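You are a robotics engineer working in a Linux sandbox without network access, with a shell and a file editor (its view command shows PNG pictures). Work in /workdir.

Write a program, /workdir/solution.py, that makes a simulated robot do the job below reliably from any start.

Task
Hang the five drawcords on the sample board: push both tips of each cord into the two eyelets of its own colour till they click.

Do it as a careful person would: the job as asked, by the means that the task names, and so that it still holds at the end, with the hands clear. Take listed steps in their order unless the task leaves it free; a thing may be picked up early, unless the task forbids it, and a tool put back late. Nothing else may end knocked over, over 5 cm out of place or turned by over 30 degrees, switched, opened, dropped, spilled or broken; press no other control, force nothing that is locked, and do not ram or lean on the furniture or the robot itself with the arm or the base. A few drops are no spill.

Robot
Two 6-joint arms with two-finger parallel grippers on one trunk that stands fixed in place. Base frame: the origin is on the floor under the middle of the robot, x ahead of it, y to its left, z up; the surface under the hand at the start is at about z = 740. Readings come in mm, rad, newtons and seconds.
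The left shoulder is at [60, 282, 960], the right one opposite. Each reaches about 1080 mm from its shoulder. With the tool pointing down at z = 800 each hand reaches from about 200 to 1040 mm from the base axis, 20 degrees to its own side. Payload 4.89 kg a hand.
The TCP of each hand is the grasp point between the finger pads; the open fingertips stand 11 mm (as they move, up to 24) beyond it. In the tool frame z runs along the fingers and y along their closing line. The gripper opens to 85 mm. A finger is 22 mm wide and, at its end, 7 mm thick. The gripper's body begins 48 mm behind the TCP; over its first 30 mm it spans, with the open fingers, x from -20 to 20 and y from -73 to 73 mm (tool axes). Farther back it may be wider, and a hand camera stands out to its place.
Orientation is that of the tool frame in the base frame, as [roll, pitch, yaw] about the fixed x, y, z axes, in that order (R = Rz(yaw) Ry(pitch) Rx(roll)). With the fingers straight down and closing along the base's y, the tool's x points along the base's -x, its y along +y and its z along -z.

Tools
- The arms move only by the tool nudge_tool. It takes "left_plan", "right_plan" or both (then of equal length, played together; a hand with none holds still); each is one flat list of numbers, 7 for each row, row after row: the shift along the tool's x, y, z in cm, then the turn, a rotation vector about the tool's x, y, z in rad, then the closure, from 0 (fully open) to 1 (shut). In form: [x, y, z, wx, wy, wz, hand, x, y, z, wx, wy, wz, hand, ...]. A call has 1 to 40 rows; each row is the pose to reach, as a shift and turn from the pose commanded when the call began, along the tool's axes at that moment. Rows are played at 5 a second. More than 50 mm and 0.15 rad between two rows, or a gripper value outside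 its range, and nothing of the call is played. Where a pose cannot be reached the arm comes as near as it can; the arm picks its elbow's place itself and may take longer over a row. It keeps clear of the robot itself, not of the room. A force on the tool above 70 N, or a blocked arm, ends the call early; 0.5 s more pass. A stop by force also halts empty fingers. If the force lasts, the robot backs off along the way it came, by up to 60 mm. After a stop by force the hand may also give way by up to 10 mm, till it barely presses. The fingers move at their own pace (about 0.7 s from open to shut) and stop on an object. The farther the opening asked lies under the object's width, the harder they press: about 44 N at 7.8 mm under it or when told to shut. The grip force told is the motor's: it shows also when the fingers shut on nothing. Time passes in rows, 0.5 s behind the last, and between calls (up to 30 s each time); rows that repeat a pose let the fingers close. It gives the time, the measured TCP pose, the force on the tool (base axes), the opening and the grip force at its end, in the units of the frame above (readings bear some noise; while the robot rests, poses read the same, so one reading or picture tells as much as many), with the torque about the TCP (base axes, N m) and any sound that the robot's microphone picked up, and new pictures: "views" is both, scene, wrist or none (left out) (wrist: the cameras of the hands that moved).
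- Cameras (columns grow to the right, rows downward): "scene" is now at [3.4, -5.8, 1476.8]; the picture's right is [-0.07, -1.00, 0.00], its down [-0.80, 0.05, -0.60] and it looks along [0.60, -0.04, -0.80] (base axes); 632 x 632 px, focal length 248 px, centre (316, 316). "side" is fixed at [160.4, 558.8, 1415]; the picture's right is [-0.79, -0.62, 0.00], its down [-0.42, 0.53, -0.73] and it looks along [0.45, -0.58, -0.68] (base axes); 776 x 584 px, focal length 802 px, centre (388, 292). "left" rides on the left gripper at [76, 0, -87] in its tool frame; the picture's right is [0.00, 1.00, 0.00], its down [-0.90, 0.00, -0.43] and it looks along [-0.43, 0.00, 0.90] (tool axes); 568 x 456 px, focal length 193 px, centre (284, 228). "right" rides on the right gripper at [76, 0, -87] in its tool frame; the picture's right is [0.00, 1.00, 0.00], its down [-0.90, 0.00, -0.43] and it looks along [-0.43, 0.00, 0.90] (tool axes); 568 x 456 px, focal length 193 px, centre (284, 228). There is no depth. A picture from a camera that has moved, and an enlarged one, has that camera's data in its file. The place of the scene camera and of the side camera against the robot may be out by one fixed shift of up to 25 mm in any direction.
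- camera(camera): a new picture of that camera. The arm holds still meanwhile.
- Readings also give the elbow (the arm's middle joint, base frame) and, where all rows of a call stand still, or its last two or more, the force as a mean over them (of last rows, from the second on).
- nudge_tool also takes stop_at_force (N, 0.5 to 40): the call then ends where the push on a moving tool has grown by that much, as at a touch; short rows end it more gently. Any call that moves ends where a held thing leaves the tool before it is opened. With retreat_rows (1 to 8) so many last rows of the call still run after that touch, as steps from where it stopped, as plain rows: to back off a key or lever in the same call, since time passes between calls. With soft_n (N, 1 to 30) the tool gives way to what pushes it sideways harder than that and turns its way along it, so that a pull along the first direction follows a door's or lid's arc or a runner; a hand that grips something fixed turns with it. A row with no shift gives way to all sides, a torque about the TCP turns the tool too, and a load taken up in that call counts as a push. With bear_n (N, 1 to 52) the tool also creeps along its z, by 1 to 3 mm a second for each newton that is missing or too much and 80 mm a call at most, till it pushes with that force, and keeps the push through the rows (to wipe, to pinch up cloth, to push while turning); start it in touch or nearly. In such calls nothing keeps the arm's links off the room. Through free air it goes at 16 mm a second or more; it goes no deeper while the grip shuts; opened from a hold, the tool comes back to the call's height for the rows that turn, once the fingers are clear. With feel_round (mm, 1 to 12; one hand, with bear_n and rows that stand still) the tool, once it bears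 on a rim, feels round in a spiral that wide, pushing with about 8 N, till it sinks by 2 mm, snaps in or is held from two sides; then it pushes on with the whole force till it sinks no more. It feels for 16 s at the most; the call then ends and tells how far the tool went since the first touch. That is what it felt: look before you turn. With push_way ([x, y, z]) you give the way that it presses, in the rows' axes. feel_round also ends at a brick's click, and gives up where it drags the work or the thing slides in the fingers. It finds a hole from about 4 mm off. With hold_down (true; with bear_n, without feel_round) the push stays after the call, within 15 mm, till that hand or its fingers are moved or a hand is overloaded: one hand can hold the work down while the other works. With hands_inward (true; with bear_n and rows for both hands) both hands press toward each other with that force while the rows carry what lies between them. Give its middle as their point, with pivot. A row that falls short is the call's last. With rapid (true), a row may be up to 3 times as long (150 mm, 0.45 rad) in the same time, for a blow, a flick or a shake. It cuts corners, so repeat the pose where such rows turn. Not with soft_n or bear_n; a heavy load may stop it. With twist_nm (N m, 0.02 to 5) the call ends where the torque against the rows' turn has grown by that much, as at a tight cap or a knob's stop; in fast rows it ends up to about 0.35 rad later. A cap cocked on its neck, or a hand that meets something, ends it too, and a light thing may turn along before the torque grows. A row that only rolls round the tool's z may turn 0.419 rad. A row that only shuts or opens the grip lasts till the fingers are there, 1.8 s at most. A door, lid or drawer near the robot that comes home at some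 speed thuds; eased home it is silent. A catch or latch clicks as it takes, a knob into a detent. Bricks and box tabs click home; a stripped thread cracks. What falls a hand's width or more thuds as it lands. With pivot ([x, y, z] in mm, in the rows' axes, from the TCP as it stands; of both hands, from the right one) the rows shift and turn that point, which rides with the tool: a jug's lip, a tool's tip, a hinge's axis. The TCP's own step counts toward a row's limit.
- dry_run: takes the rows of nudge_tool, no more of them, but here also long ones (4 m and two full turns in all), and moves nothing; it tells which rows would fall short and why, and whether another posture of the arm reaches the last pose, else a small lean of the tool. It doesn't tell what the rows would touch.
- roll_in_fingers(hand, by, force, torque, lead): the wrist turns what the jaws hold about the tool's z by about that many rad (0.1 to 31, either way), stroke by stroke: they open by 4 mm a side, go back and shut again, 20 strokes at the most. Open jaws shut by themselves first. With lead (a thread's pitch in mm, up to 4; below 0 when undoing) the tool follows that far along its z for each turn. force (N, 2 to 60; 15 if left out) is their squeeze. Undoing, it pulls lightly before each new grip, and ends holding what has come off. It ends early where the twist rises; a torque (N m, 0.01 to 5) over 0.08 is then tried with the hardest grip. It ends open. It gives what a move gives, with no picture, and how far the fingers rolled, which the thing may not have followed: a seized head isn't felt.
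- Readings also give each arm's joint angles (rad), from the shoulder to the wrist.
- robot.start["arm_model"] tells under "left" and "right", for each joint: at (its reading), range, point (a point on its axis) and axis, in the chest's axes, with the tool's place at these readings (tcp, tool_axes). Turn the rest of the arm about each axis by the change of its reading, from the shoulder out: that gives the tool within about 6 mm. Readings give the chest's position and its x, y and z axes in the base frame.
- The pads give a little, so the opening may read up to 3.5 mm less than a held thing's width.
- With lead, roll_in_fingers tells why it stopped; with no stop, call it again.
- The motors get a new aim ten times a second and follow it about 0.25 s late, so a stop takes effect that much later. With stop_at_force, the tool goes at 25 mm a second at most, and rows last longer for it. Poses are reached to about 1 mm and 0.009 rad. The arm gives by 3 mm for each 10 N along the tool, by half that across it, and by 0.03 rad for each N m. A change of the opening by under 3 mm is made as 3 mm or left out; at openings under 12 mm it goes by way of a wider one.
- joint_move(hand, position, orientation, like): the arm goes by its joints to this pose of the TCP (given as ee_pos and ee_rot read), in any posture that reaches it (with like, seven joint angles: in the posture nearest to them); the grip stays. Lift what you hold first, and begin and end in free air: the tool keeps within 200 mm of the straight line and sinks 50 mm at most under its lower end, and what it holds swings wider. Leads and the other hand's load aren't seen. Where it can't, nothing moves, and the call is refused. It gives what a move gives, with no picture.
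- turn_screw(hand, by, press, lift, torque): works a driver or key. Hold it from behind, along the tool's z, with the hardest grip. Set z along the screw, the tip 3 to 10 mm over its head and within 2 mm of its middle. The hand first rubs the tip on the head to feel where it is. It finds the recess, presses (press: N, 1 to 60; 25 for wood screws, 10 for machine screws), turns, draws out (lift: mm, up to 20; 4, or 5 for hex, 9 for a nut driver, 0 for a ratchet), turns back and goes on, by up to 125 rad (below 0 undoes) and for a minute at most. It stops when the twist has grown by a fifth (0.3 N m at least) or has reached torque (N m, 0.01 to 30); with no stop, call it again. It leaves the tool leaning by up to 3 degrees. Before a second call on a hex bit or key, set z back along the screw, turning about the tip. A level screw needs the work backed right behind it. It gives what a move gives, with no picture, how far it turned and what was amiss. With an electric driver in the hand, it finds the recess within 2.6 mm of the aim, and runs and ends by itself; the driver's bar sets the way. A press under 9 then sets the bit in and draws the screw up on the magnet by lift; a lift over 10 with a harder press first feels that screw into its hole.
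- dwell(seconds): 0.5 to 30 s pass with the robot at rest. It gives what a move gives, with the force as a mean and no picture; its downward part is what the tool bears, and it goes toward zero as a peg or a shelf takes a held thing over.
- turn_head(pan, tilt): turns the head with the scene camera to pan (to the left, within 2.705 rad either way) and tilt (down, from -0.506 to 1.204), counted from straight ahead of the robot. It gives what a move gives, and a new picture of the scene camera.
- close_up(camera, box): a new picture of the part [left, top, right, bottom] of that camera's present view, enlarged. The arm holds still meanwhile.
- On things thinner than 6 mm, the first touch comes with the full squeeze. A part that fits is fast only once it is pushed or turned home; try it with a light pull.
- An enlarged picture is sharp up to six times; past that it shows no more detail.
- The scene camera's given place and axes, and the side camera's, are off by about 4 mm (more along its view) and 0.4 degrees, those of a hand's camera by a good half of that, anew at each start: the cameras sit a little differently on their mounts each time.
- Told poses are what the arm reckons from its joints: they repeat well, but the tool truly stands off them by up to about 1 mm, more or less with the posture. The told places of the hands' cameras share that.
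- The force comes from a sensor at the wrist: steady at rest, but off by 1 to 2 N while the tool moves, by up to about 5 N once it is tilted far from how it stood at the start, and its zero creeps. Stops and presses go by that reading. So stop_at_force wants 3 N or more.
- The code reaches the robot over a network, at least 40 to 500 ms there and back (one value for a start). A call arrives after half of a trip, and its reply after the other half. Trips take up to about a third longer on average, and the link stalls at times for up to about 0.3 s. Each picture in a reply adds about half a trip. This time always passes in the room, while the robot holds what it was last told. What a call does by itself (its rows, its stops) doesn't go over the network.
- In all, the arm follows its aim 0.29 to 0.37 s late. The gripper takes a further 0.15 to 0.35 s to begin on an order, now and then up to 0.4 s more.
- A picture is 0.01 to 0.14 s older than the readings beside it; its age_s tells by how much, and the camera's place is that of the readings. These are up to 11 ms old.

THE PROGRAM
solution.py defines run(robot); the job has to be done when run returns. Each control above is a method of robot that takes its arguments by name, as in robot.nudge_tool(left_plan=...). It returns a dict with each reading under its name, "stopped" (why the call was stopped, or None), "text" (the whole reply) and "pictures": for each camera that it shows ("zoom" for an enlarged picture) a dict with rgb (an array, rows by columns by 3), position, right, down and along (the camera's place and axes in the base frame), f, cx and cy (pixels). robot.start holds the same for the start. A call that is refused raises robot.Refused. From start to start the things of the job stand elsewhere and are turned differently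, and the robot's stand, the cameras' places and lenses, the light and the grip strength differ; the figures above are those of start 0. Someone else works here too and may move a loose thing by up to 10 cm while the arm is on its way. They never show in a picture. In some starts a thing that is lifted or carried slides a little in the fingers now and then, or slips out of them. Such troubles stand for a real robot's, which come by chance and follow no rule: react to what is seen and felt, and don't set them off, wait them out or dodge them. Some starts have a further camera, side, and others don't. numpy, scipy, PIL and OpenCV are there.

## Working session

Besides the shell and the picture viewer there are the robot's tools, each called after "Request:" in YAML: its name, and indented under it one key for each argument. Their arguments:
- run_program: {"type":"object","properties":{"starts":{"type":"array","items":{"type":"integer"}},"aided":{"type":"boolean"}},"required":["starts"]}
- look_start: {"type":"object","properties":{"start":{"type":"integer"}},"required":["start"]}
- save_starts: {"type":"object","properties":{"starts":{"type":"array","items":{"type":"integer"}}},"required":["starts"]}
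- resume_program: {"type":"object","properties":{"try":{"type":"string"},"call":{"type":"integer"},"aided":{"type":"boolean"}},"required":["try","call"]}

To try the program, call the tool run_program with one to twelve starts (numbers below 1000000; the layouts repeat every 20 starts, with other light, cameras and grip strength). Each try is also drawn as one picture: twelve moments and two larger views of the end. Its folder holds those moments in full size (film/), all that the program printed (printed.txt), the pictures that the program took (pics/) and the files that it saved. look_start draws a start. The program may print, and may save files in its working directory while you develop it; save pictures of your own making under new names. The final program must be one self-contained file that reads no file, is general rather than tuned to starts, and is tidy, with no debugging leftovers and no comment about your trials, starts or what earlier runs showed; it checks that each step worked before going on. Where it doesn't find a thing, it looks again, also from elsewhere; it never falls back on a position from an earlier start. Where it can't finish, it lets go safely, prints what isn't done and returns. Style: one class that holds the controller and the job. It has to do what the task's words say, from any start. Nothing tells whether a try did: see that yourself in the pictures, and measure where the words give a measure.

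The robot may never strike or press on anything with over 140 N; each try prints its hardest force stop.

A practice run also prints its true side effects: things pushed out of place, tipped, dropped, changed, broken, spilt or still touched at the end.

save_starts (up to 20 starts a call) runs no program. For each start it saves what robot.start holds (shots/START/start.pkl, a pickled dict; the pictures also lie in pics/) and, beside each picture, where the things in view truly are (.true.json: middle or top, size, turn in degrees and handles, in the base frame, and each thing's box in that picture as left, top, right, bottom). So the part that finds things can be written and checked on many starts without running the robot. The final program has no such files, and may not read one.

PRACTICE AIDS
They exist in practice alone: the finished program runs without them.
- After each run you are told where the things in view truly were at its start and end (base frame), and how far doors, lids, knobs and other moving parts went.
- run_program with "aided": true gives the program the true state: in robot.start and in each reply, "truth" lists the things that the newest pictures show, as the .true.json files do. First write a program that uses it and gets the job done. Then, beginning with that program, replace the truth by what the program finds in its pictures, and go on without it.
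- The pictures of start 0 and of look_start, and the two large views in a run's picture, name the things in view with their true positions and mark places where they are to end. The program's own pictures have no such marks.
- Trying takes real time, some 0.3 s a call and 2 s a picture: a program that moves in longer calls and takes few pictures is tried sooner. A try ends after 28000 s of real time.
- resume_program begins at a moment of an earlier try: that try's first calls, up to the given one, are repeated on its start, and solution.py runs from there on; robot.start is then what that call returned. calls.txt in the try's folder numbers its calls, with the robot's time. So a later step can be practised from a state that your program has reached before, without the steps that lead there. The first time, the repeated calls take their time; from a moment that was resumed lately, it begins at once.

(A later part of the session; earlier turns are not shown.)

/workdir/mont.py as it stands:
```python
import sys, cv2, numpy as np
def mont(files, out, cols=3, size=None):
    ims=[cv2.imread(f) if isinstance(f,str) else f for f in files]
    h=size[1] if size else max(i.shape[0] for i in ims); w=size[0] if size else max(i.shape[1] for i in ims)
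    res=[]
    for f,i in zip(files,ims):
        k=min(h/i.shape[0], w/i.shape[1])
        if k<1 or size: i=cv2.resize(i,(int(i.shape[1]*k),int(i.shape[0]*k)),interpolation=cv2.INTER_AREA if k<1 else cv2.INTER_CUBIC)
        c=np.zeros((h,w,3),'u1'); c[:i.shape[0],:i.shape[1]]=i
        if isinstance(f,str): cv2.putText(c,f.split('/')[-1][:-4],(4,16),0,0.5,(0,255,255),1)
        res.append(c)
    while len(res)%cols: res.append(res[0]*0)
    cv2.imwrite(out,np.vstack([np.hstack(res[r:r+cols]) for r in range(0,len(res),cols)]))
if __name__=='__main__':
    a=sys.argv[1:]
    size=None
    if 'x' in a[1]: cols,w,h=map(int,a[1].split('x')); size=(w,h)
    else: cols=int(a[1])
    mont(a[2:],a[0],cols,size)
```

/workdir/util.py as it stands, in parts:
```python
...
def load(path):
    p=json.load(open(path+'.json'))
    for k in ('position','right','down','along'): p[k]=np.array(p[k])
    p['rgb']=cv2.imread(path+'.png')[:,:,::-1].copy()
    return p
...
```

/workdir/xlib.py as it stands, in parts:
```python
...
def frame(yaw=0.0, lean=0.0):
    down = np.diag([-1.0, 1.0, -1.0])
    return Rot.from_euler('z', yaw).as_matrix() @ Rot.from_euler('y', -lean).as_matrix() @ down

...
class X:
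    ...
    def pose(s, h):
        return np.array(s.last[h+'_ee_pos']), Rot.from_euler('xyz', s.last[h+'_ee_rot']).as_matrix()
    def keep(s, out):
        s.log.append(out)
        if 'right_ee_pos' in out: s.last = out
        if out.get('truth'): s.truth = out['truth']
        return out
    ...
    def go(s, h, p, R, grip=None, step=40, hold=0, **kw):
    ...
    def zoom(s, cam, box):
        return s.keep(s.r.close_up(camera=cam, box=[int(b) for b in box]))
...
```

Request:
resume_program:
  try: "003_start0"
  call: 16
  aided: true

```text
start 0: the program ran to its end; ended at 84 s after 38 calls; force stops 0; side effects: red drawcord left is still touched; picture: runs/007_start0/film.png
truly, at the start (base frame, mm): red drawcord middle [566.0, 104.0, 743.0]; red cord tip middle [655.0, 109.0, 746.0], turned -101.0 degrees; red cord tip middle [647.0, 68.0, 746.0], turned -101.0 degrees; yellow drawcord middle [564.0, 246.0, 743.0]; yellow cord tip middle [654.0, 247.0, 746.0], turned -106.0 degrees; yellow cord tip middle [643.0, 207.0, 746.0], turned -106.0 degrees; blue drawcord middle [496.0, -127.0, 743.0]; blue cord tip middle [574.0, -85.0, 746.0], turned -75.0 degrees; blue cord tip middle [585.0, -125.0, 746.0], turned -75.0 degrees; white drawcord middle [560.0, -23.0, 743.0]; white cord tip middle [640.0, 15.0, 746.0], turned -78.0 degrees; white cord tip middle [649.0, -26.0, 746.0], turned -78.0 degrees; black drawcord middle [573.0, -237.0, 743.0]; black cord tip middle [656.0, -204.0, 746.0], turned -82.0 degrees; black cord tip middle [662.0, -245.0, 746.0], turned -82.0 degrees; large lock housing middle [685.0, 374.0, 766.0], turned -90.0 degrees
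truly, at the end (base frame, mm): red drawcord middle [571.0, 146.0, 759.0]; red cord tip middle [658.0, 172.0, 792.0], turned -90.0 degrees; red cord tip middle [645.0, 78.0, 746.0], turned -120.0 degrees; yellow drawcord middle [564.0, 246.0, 743.0]; yellow cord tip middle [654.0, 247.0, 746.0], turned -106.0 degrees; yellow cord tip middle [643.0, 207.0, 746.0], turned -106.0 degrees; blue drawcord middle [496.0, -127.0, 743.0]; blue cord tip middle [574.0, -85.0, 746.0], turned -75.0 degrees; blue cord tip middle [585.0, -125.0, 746.0], turned -75.0 degrees; white drawcord middle [560.0, -23.0, 743.0]; white cord tip middle [640.0, 15.0, 746.0], turned -78.0 degrees; white cord tip middle [649.0, -26.0, 746.0], turned -78.0 degrees; black drawcord middle [573.0, -237.0, 743.0]; black cord tip middle [656.0, -204.0, 746.0], turned -82.0 degrees; black cord tip middle [662.0, -245.0, 746.0], turned -82.0 degrees; large lock spring middle [500.0, 290.0, 763.0], turned -90.0 degrees
0  69.5 []
29 rel [0, 0, 0] r [676.8, 172.6, 811.9] [3.141, -0.059, -3.14] F [-1.0, -0.3, -0.2] M [-0.03, -0.04, 0.0] w 11.9 43.4 STOP 78.5 ['the right tool went since the first touch: [16.1, 2.9, -2.4]', 'heard: snap', 'stopped in row 3 (right hand): it sank and bears again, or i']
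 ["right joints allow a turn about the tool's z of: [2.443, -3.665]", 'the right tool went since the first touch: [16.1, 2.9, -2.4]', 'heard: snap', 'stopped in row 3 (right hand): it sank and bears again, or is held from two sides; the commanded pose is now the measured one']
[([684.0, 172.0, 792.0], 0.0, 90), ([646.0, 76.0, 746.0], -38.0, 90)]
31 rel [-26, 0, 0] r [650.9, 172.6, 811.3] [3.141, -0.059, -3.14] F [-0.2, 0.3, 0.1] M [-0.03, -0.03, 0.01] w 11.9 43.9  81.3 ['heard: pop']
right [230, -100, 765] {'stopped': None, 'text': 'every row is in reach', 'every row is in reach': ''}
right [230, 0, 765] {'stopped': None, 'text': 'every row is in reach', 'every row is in reach': ''}
right [230, -330, 765] {'stopped': None, 'text': "right hand would fall short: row 1 (row 1: the arm would meet the robot's body; short by 84.0 mm and 0.192 rad; another posture of the arm reaches the last pose)", 'right hand would fall short': "row 1 (row 1: the arm would meet the robot's body; short by 84.0 mm and 0.192 rad; another posture of the arm reaches the last pose)"}
right [900, -60, 765] {'stopped': None, 'text': 'every row is in reach', 'every row is in reach': ''}
right [960, -60, 765] {'stopped': None, 'text': 'right hand would fall short: row 1 (row 1: joint 3 at its end (1 is at the shoulder); short by 98.0 mm and 0.0 rad; no clear posture reaches the last pose from here; it does with the tool turned by [0.367, -0.367, 0.0] rad about the base axes)', 'right hand would fall short': 'row 1 (row 1: joint 3 at its end (1 is at the shoulder); short by 98.0 mm and 0.0 rad; no clear posture reaches the last pose from here; it does with the tool turned by [0.367, -0.367, 0.0] rad about the base axes)'}
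left [250, 200, 765] {'stopped': None, 'text': 'every row is in reach', 'every row is in reach': ''}
left [250, 450, 765] {'stopped': None, 'text': "left hand would fall short: row 1 (row 1: the arm would meet the robot's body; short by 86.0 mm and 0.0 rad; another posture of the arm reaches the last pose)", 'left hand would fall short': "row 1 (row 1: the arm would meet the robot's body; short by 86.0 mm and 0.0 rad; another posture of the arm reaches the last pose)"}
real 75.29510760307312
```

```bash
cd /workdir; cut -c1-420 runs/007_start0/printed.txt | sed 's/ M \[.*\] w / w /' | head -24
```

```text
1 rel [-10, 0, 0] r [649.5, 173.3, 812.1] [-3.141, 0.0, 3.135] F [0.2, 0.0, -0.1] w 11.9 44.4  27.9 []
2 rel [5, 0, 0] r [654.9, 172.7, 812.2] [-3.141, 0.0, 3.135] F [-0.3, 0.3, 0.0] w 11.9 43.7  29.1 []
3 rel [-5, 0, 0] r [650.0, 173.5, 812.4] [-3.141, 0.002, 3.135] F [0.3, 0.1, 0.2] w 11.9 44.1  30.2 []
4 rel [5, 0, 0] r [655.0, 173.1, 812.3] [-3.141, 0.0, 3.135] F [-0.3, 0.0, 0.0] w 11.9 44.5  31.4 []
5 rel [-5, 0, 0] r [649.6, 173.3, 812.0] [-3.141, 0.0, 3.135] F [0.0, 0.3, -0.3] w 11.9 44.1  32.6 []
6 rel [5, 0, 0] r [655.0, 172.9, 811.9] [-3.141, 0.0, 3.135] F [-0.2, -0.3, 0.2] w 11.9 43.1  33.8 []
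7 rel [-5, 0, 0] r [650.1, 173.3, 811.8] [-3.141, 0.002, 3.135] F [0.0, -0.1, 0.2] w 11.9 44.0  35.0 []
8 rel [5, 0, 0] r [655.2, 173.0, 811.9] [-3.141, 0.0, 3.135] F [-0.2, 0.0, -0.3] w 11.9 44.0  36.2 []
9 rel [-5, 0, 0] r [649.8, 173.3, 812.4] [-3.141, 0.0, 3.135] F [0.2, -0.1, -0.1] w 11.9 44.4  37.4 []
10 rel [5, 0, 0] r [655.4, 172.7, 812.5] [-3.141, 0.0, 3.135] F [-0.2, -0.2, 0.1] w 11.9 43.4  38.5 []
11 rel [-5, 0, 0] r [650.2, 173.4, 812.6] [-3.141, 0.0, 3.135] F [0.0, 0.0, -0.1] w 11.9 43.7  39.7 []
12 rel [5, 0, 0] r [654.7, 173.0, 812.2] [-3.141, 0.0, 3.135] F [0.2, -0.3, -0.3] w 11.9 43.5  41.0 []
13 rel [-5, 0, 0] r [650.2, 173.3, 812.2] [-3.141, 0.0, 3.135] F [0.1, 0.2, 0.0] w 11.9 43.6  42.2 []
14 rel [0, 0.5, 0] r [650.2, 173.2, 812.2] [-3.141, 0.0, 3.135] F [0.3, 0.1, -0.1] w 11.9 43.7  43.3 []
15 rel [0, 0.5, 0] r [650.2, 174.3, 812.1] [-3.141, 0.0, 3.135] F [0.2, -0.1, 0.3] w 11.9 43.7  44.6 []
16 rel [0, 0.5, 0] r [650.2, 174.2, 812.2] [-3.141, 0.0, 3.135] F [0.3, -0.1, 0.2] w 11.9 43.4  45.8 []
17 rel [0, 0, 0.5] r [650.2, 174.4, 812.9] [-3.141, 0.0, 3.135] F [0.2, -0.2, -0.2] w 11.9 43.6  46.9 []
18 rel [0, 0, 0.5] r [650.2, 174.4, 812.9] [-3.141, 0.0, 3.135] F [0.0, 0.0, -0.1] w 11.9 43.1  48.1 []
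19 rel [0, 0, 0.5] r [650.2, 174.5, 814.1] [-3.141, 0.0, 3.135] F [0.1, -0.5, 0.0] w 11.9 44.2  49.3 []
offset 2.5 0
20 go [656.  174.5 811.7] r [655.4, 174.9, 811.0] [-3.141, 0.0, -3.14] F [-0.1, 0.0, 0.1] w 11.9 44.4  50.7 []
21 rel [0, 0, 0] r [676.2, 173.3, 812.5] [-3.114, -0.049, 3.136] F [-1.5, -0.5, -0.1] w 11.9 43.7 STOP 55.7 ['the right tool went since the first touch: [15.4, -1.2, 1.3]', 'heard: snap', 'stopped in row 3 (right hand): it sank and bears again, or i']
 ["right joints allow a turn about the tool's z of: [2.443, -3.665]", 'the right tool went since the first touch: [15.4, -1.2, 1.3]', 'heard: snap', 'stopped in row 3 (right hand): it sank and bears again, or is held from two sides; the commanded pose is now the measured one']
[([684.0, 172.0, 792.0], 0.0, 89), ([645.0, 71.0, 746.0], -40.0, 90)]
```

```bash
cd /workdir; cat >> xlib.py <<'EOF'
    def both(s, pl, Rl, pr, Rr, gl=None, gr=None, **kw):
        plans={}; segs={}
        for h,p,R,g in (('left',pl,Rl,gl),('right',pr,Rr,gr)):
            if g is not None: s.grip[h]=g
            p0,R0=s.pose(h); segs[h]=(R0.T@(np.array(p)-p0), Rot.from_matrix(R0.T@R).as_rotvec())
        n=int(max(max(1,np.ceil(np.linalg.norm(d)/40),np.ceil(np.linalg.norm(w)/0.12)) for d,w in segs.values()))
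        for h,(d,w) in segs.items():
            plans[h+'_plan']=[float(a) for i in range(1,n+1) for a in list(d*i/n/10)+list(w*i/n)+[s.grip[h]]]
        return s.keep(s.r.nudge_tool(**plans,**kw))
EOF
cat > solution.py <<'EOF'
import sys; sys.path.insert(0,'/workdir')
import xlib
from xlib import *
def run(robot):
    t0=time.time()
    x = X(robot); D={'truth':x.truth}
    tips={c:x.tips(c) for c in ('red','yellow','blue','white','black')}
    def z(name,h,box):
        o=x.zoom(h,box); D[name]=dict(o['pictures']['zoom'],pose=x.pose(h),width=x.last[h+'_gripper_width'])
    x.both([560,190,1120],frame(),[560,-190,1120],frame())
    for h in ('left','right'):
        z('near_'+h,h,[126,0,442,254]); z('far_'+h,h,[189,102,379,254]); z('fing_'+h,h,[160,200,408,399])
    x.both([450,400,1120],frame(),[560,-20,900],frame(0,0.6))
    z('board_right','right',[104,0,464,289])
    for c in ('black','white','blue','red'):
        if c=='red':
            x.both([500,300,1050],frame(),[500,-300,1050],frame())
        h='left' if c=='red' else 'right'
        t=[t for t in tips[c] if t[0][0]<740]
        if not t: continue
        p,yaw,_=t[0]; yaw=np.radians(yaw) if abs(yaw)<60 else 0
        R=frame(yaw)
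        x.go(h,np.array([p[0],p[1],870])+R@[-55,0,0],R,grip=0.7)
        z('close_'+c,h,[214,108,354,220])
    x.go('left',[450,400,1050],frame())
    x.go('right',[830,-80,1040],frame(0,0.0),grip=0)
    z('behind','right',[126,0,442,254])
    pickle.dump(D,open('data.pkl','wb'))
    print('real', time.time()-t0)
EOF
```

```text
(no output)
```

Request:
run_program:
  starts: [111,115]
  aided: true

```text
start 111: the program ran to its end; ended at 21 s after 19 calls; force stops 0; side effects: none; picture: runs/008_start111/film.png
truly, at the start (base frame, mm): red drawcord middle [622.0, 106.0, 743.0]; red cord tip middle [712.0, 94.0, 746.0], turned -121.0 degrees; red cord tip middle [691.0, 58.0, 746.0], turned -121.0 degrees; yellow drawcord middle [563.0, 161.0, 743.0]; yellow cord tip middle [650.0, 180.0, 746.0], turned -91.0 degrees; yellow cord tip middle [649.0, 138.0, 746.0], turned -91.0 degrees; blue drawcord middle [884.0, -64.0, 755.0]; white drawcord middle [630.0, -37.0, 743.0]; white cord tip middle [713.0, -69.0, 746.0], turned -125.0 degrees; white cord tip middle [689.0, -104.0, 746.0], turned -125.0 degrees; black drawcord middle [510.0, -155.0, 743.0]; black cord tip middle [599.0, -148.0, 746.0], turned -98.0 degrees; black cord tip middle [593.0, -189.0, 746.0], turned -98.0 degrees; spring rack middle [550.0, 347.0, 750.0], turned -90.0 degrees; large lock housing middle [735.0, 374.0, 766.0], turned -90.0 degrees; large lock plunger middle [550.0, 491.0, 760.0], turned -90.0 degrees
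truly, at the end (base frame, mm): red drawcord middle [622.0, 106.0, 743.0]; red cord tip middle [712.0, 94.0, 746.0], turned -121.0 degrees; red cord tip middle [691.0, 58.0, 746.0], turned -121.0 degrees; yellow drawcord middle [563.0, 161.0, 743.0]; yellow cord tip middle [650.0, 180.0, 746.0], turned -91.0 degrees; yellow cord tip middle [649.0, 138.0, 746.0], turned -91.0 degrees; blue drawcord middle [884.0, -64.0, 755.0]; blue cord tip middle [838.0, -25.0, 746.0], turned -42.0 degrees; blue cord tip middle [854.0, -70.0, 752.0], turned -69.0 degrees; white drawcord middle [630.0, -37.0, 743.0]; white cord tip middle [713.0, -69.0, 746.0], turned -125.0 degrees; white cord tip middle [689.0, -104.0, 746.0], turned -125.0 degrees; black drawcord middle [510.0, -155.0, 743.0]; black cord tip middle [599.0, -148.0, 746.0], turned -98.0 degrees; black cord tip middle [593.0, -189.0, 746.0], turned -98.0 degrees; large lock plunger middle [550.0, 491.0, 760.0], turned -90.0 degrees
10 go [ 653.5 -155.7  870. ] r [652.7, -156.1, 869.7] [3.138, 0.004, 2.995] F [0.6, -0.4, 0.5] M [0.03, 0.1, -0.02] w 26.0 0.0  6.2 []
12 go [ 758.1 -100.5  870. ] r [758.6, -100.0, 869.9] [-3.135, -0.007, 2.536] F [0.3, -0.4, 0.3] M [0.05, 0.03, -0.03] w 26.0 0.0  7.8 []
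15 go [759.1  65.7 870. ] l [760.5, 66.3, 870.7] [3.141, 0.006, 2.603] F [0.2, 0.5, -0.2] M [-0.07, 0.02, -0.01] w 25.6 0.1  14.4 []
17 go [ 450  400 1050] l [450.0, 400.1, 1051.2] [-3.136, -0.005, -3.14] F [0.8, -0.6, -1.1] M [0.09, 0.13, -0.02] w 25.6 0.0  17.8 []
18 go [ 830  -80 1040] r [829.5, -79.4, 1040.0] [3.138, 0.0, -3.14] F [0.0, -0.3, 0.3] M [0.04, -0.03, -0.03] w 85.2 0.0  20.5 []
real 16.35950207710266

start 115: the program ran to its end; ended at 20 s after 19 calls; force stops 0; side effects: none; picture: runs/008_start115/film.png
truly, at the start (base frame, mm): red drawcord middle [489.0, 52.0, 743.0]; red cord tip middle [571.0, 86.0, 746.0], turned -81.0 degrees; red cord tip middle [577.0, 45.0, 746.0], turned -81.0 degrees; yellow drawcord middle [497.0, 161.0, 743.0]; yellow cord tip middle [568.0, 214.0, 746.0], turned -67.0 degrees; yellow cord tip middle [585.0, 175.0, 746.0], turned -67.0 degrees; blue drawcord middle [501.0, -95.0, 743.0]; blue cord tip middle [588.0, -73.0, 746.0], turned -90.0 degrees; blue cord tip middle [588.0, -115.0, 746.0], turned -90.0 degrees; white drawcord middle [929.0, -96.0, 761.0]; white cord tip middle [962.0, -68.0, 746.0], turned 34.0 degrees; white cord tip middle [969.0, -43.0, 747.0], turned 33.0 degrees; black drawcord middle [540.0, -207.0, 743.0]; black cord tip middle [628.0, -218.0, 746.0], turned -111.0 degrees; black cord tip middle [613.0, -258.0, 746.0], turned -111.0 degrees; large lock spring middle [500.0, 290.0, 763.0], turned -90.0 degrees
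truly, at the end (base frame, mm): red drawcord middle [489.0, 52.0, 743.0]; red cord tip middle [571.0, 86.0, 746.0], turned -81.0 degrees; red cord tip middle [577.0, 45.0, 746.0], turned -81.0 degrees; yellow drawcord middle [497.0, 161.0, 743.0]; yellow cord tip middle [568.0, 214.0, 746.0], turned -67.0 degrees; yellow cord tip middle [585.0, 175.0, 746.0], turned -67.0 degrees; blue drawcord middle [501.0, -95.0, 743.0]; blue cord tip middle [588.0, -73.0, 746.0], turned -90.0 degrees; blue cord tip middle [588.0, -115.0, 746.0], turned -90.0 degrees; white drawcord middle [929.0, -96.0, 761.0]; white cord tip middle [962.0, -68.0, 746.0], turned 34.0 degrees; white cord tip middle [969.0, -43.0, 747.0], turned 33.0 degrees; black drawcord middle [540.0, -207.0, 743.0]; black cord tip middle [628.0, -218.0, 746.0], turned -111.0 degrees; black cord tip middle [613.0, -258.0, 746.0], turned -111.0 degrees; large lock plunger middle [500.0, 491.0, 760.0], turned -90.0 degrees
10 go [ 679.3 -237.7  870. ] r [678.8, -238.3, 870.6] [3.137, 0.0, 2.775] F [-0.5, 0.9, 0.1] M [-0.14, -0.06, -0.02] w 25.2 0.1  6.4 []
12 go [643. -73. 870.] r [643.7, -73.3, 869.0] [-3.137, -0.002, 3.136] F [0.1, -0.4, 0.2] M [0.06, 0.01, 0.0] w 25.2 0.1  9.0 []
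15 go [625.3  94.6 870. ] l [625.6, 94.3, 869.5] [3.138, 0.0, -2.986] F [0.5, -0.1, 0.1] M [0.03, 0.07, -0.02] w 25.5 0.1  14.7 []
17 go [ 450  400 1050] l [448.9, 401.2, 1049.1] [-3.133, 0.005, -3.138] F [1.5, -0.6, -0.4] M [0.11, 0.22, -0.01] w 25.5 0.0  17.5 []
18 go [ 830  -80 1040] r [830.0, -80.2, 1040.2] [-3.142, 0.0, -3.136] F [0.2, -0.2, -0.5] M [0.02, 0.02, 0.0] w 85.2 0.0  20.3 []
real 16.14284896850586
```

```bash
cd /workdir; ls runs; python3 -c "
import pickle,glob
from mont import *
f=sorted(glob.glob('runs/*_start111/data.pkl'))[-1]
D=pickle.load(open(f,'rb')); 
D2=pickle.load(open(sorted(glob.glob('runs/*_start115/data.pkl'))[-1],'rb'))
ims=[v['rgb'][:,:,::-1] for k,v in D.items() if k!='truth']+[D2['behind']['rgb'][:,:,::-1]]
print(list(D))
mont(ims,'view/m.png',4,(500,400))
"
```

```text
002_start0
003_start0
004_start0
005_start0
006_start0
007_start0
008_start111
008_start115
['truth', 'near_left', 'far_left', 'fing_left', 'near_right', 'far_right', 'fing_right', 'board_right', 'close_black', 'close_white', 'close_red', 'behind']
```

View /workdir/view/m.png

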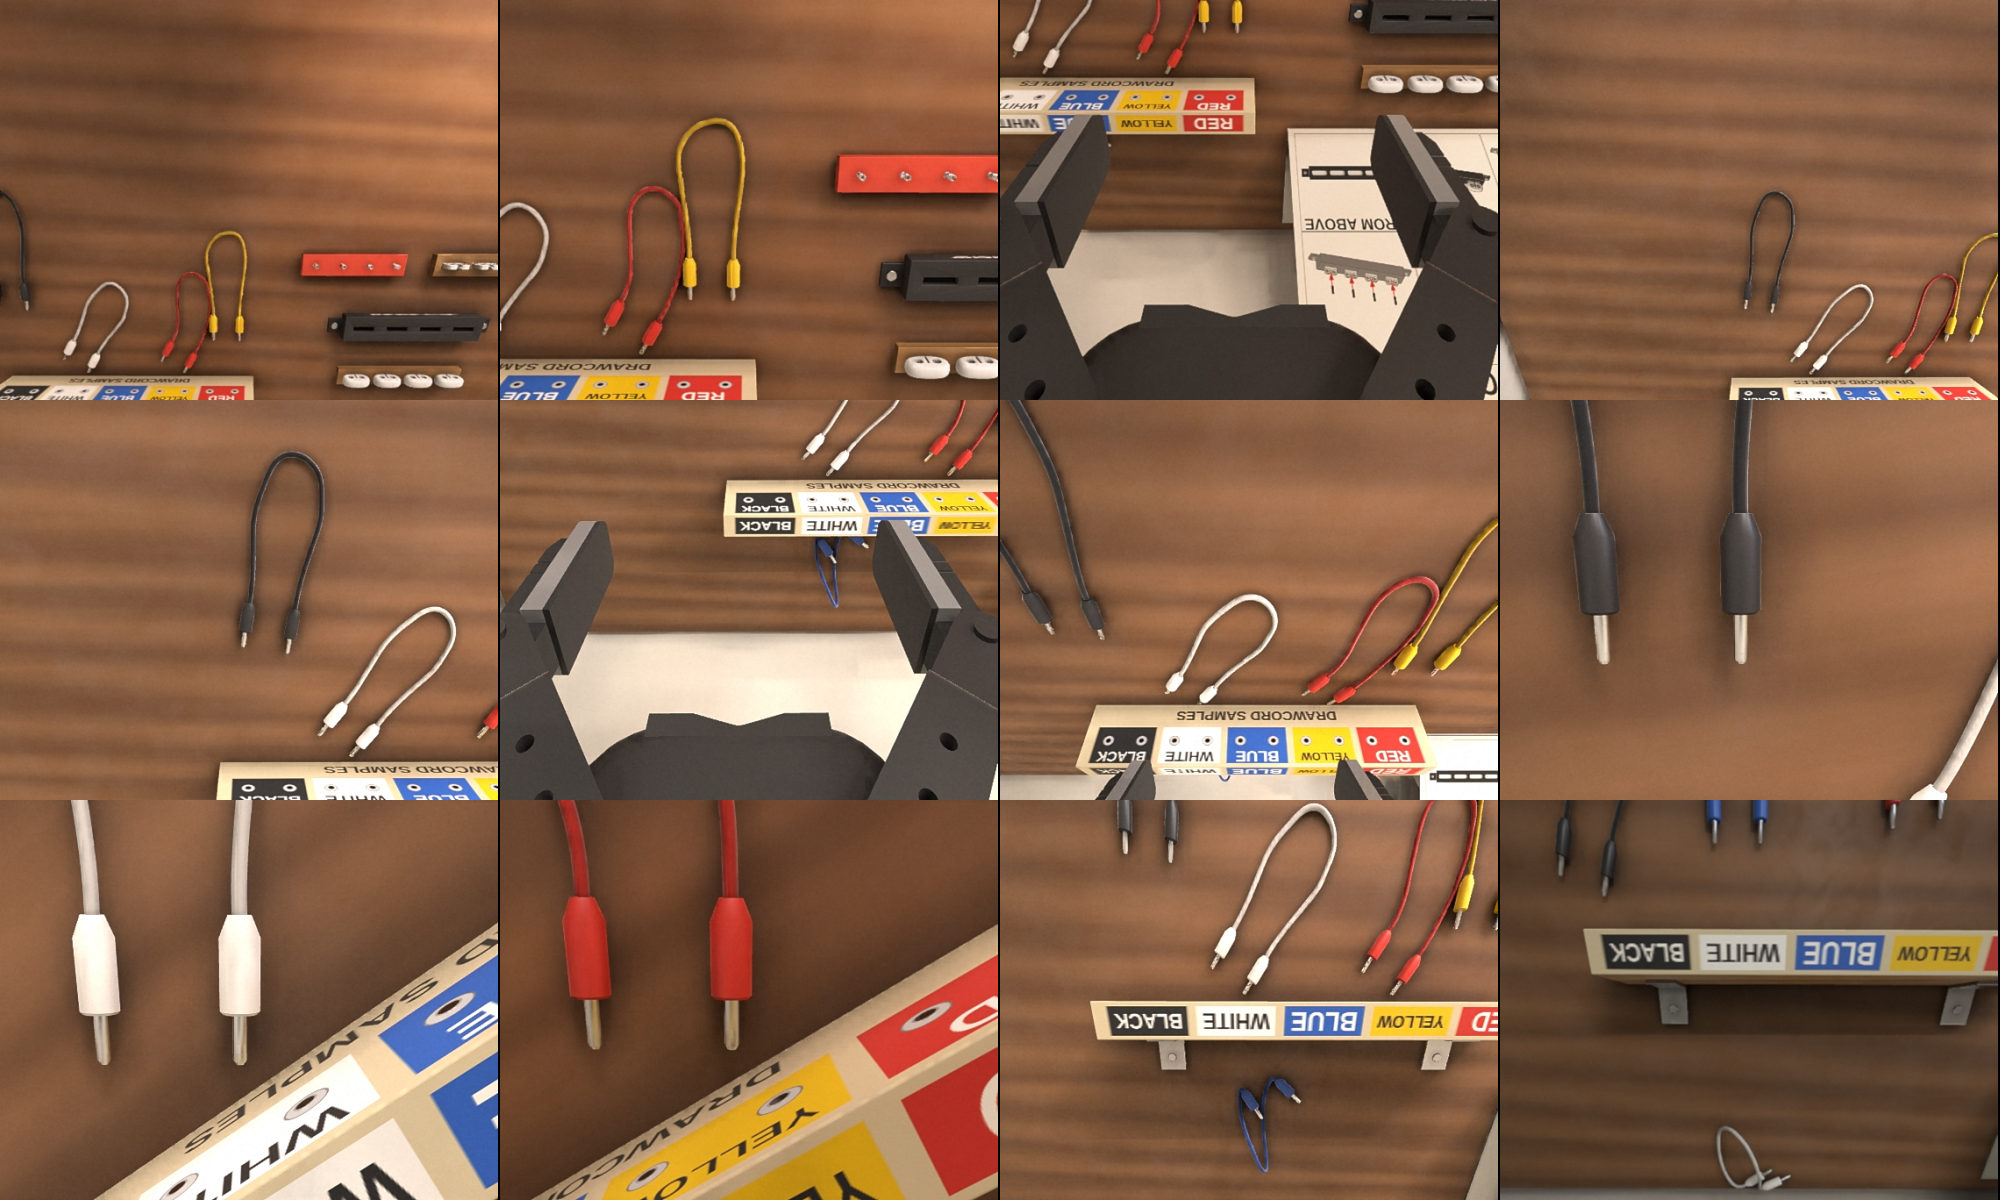

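```bash
cd /workdir; sed -i 's/^    t0=time.time()$/    t0=time.time(); sys.stdout=open("log.txt","w")/' solution.py; echo ok
```

```text
ok
```

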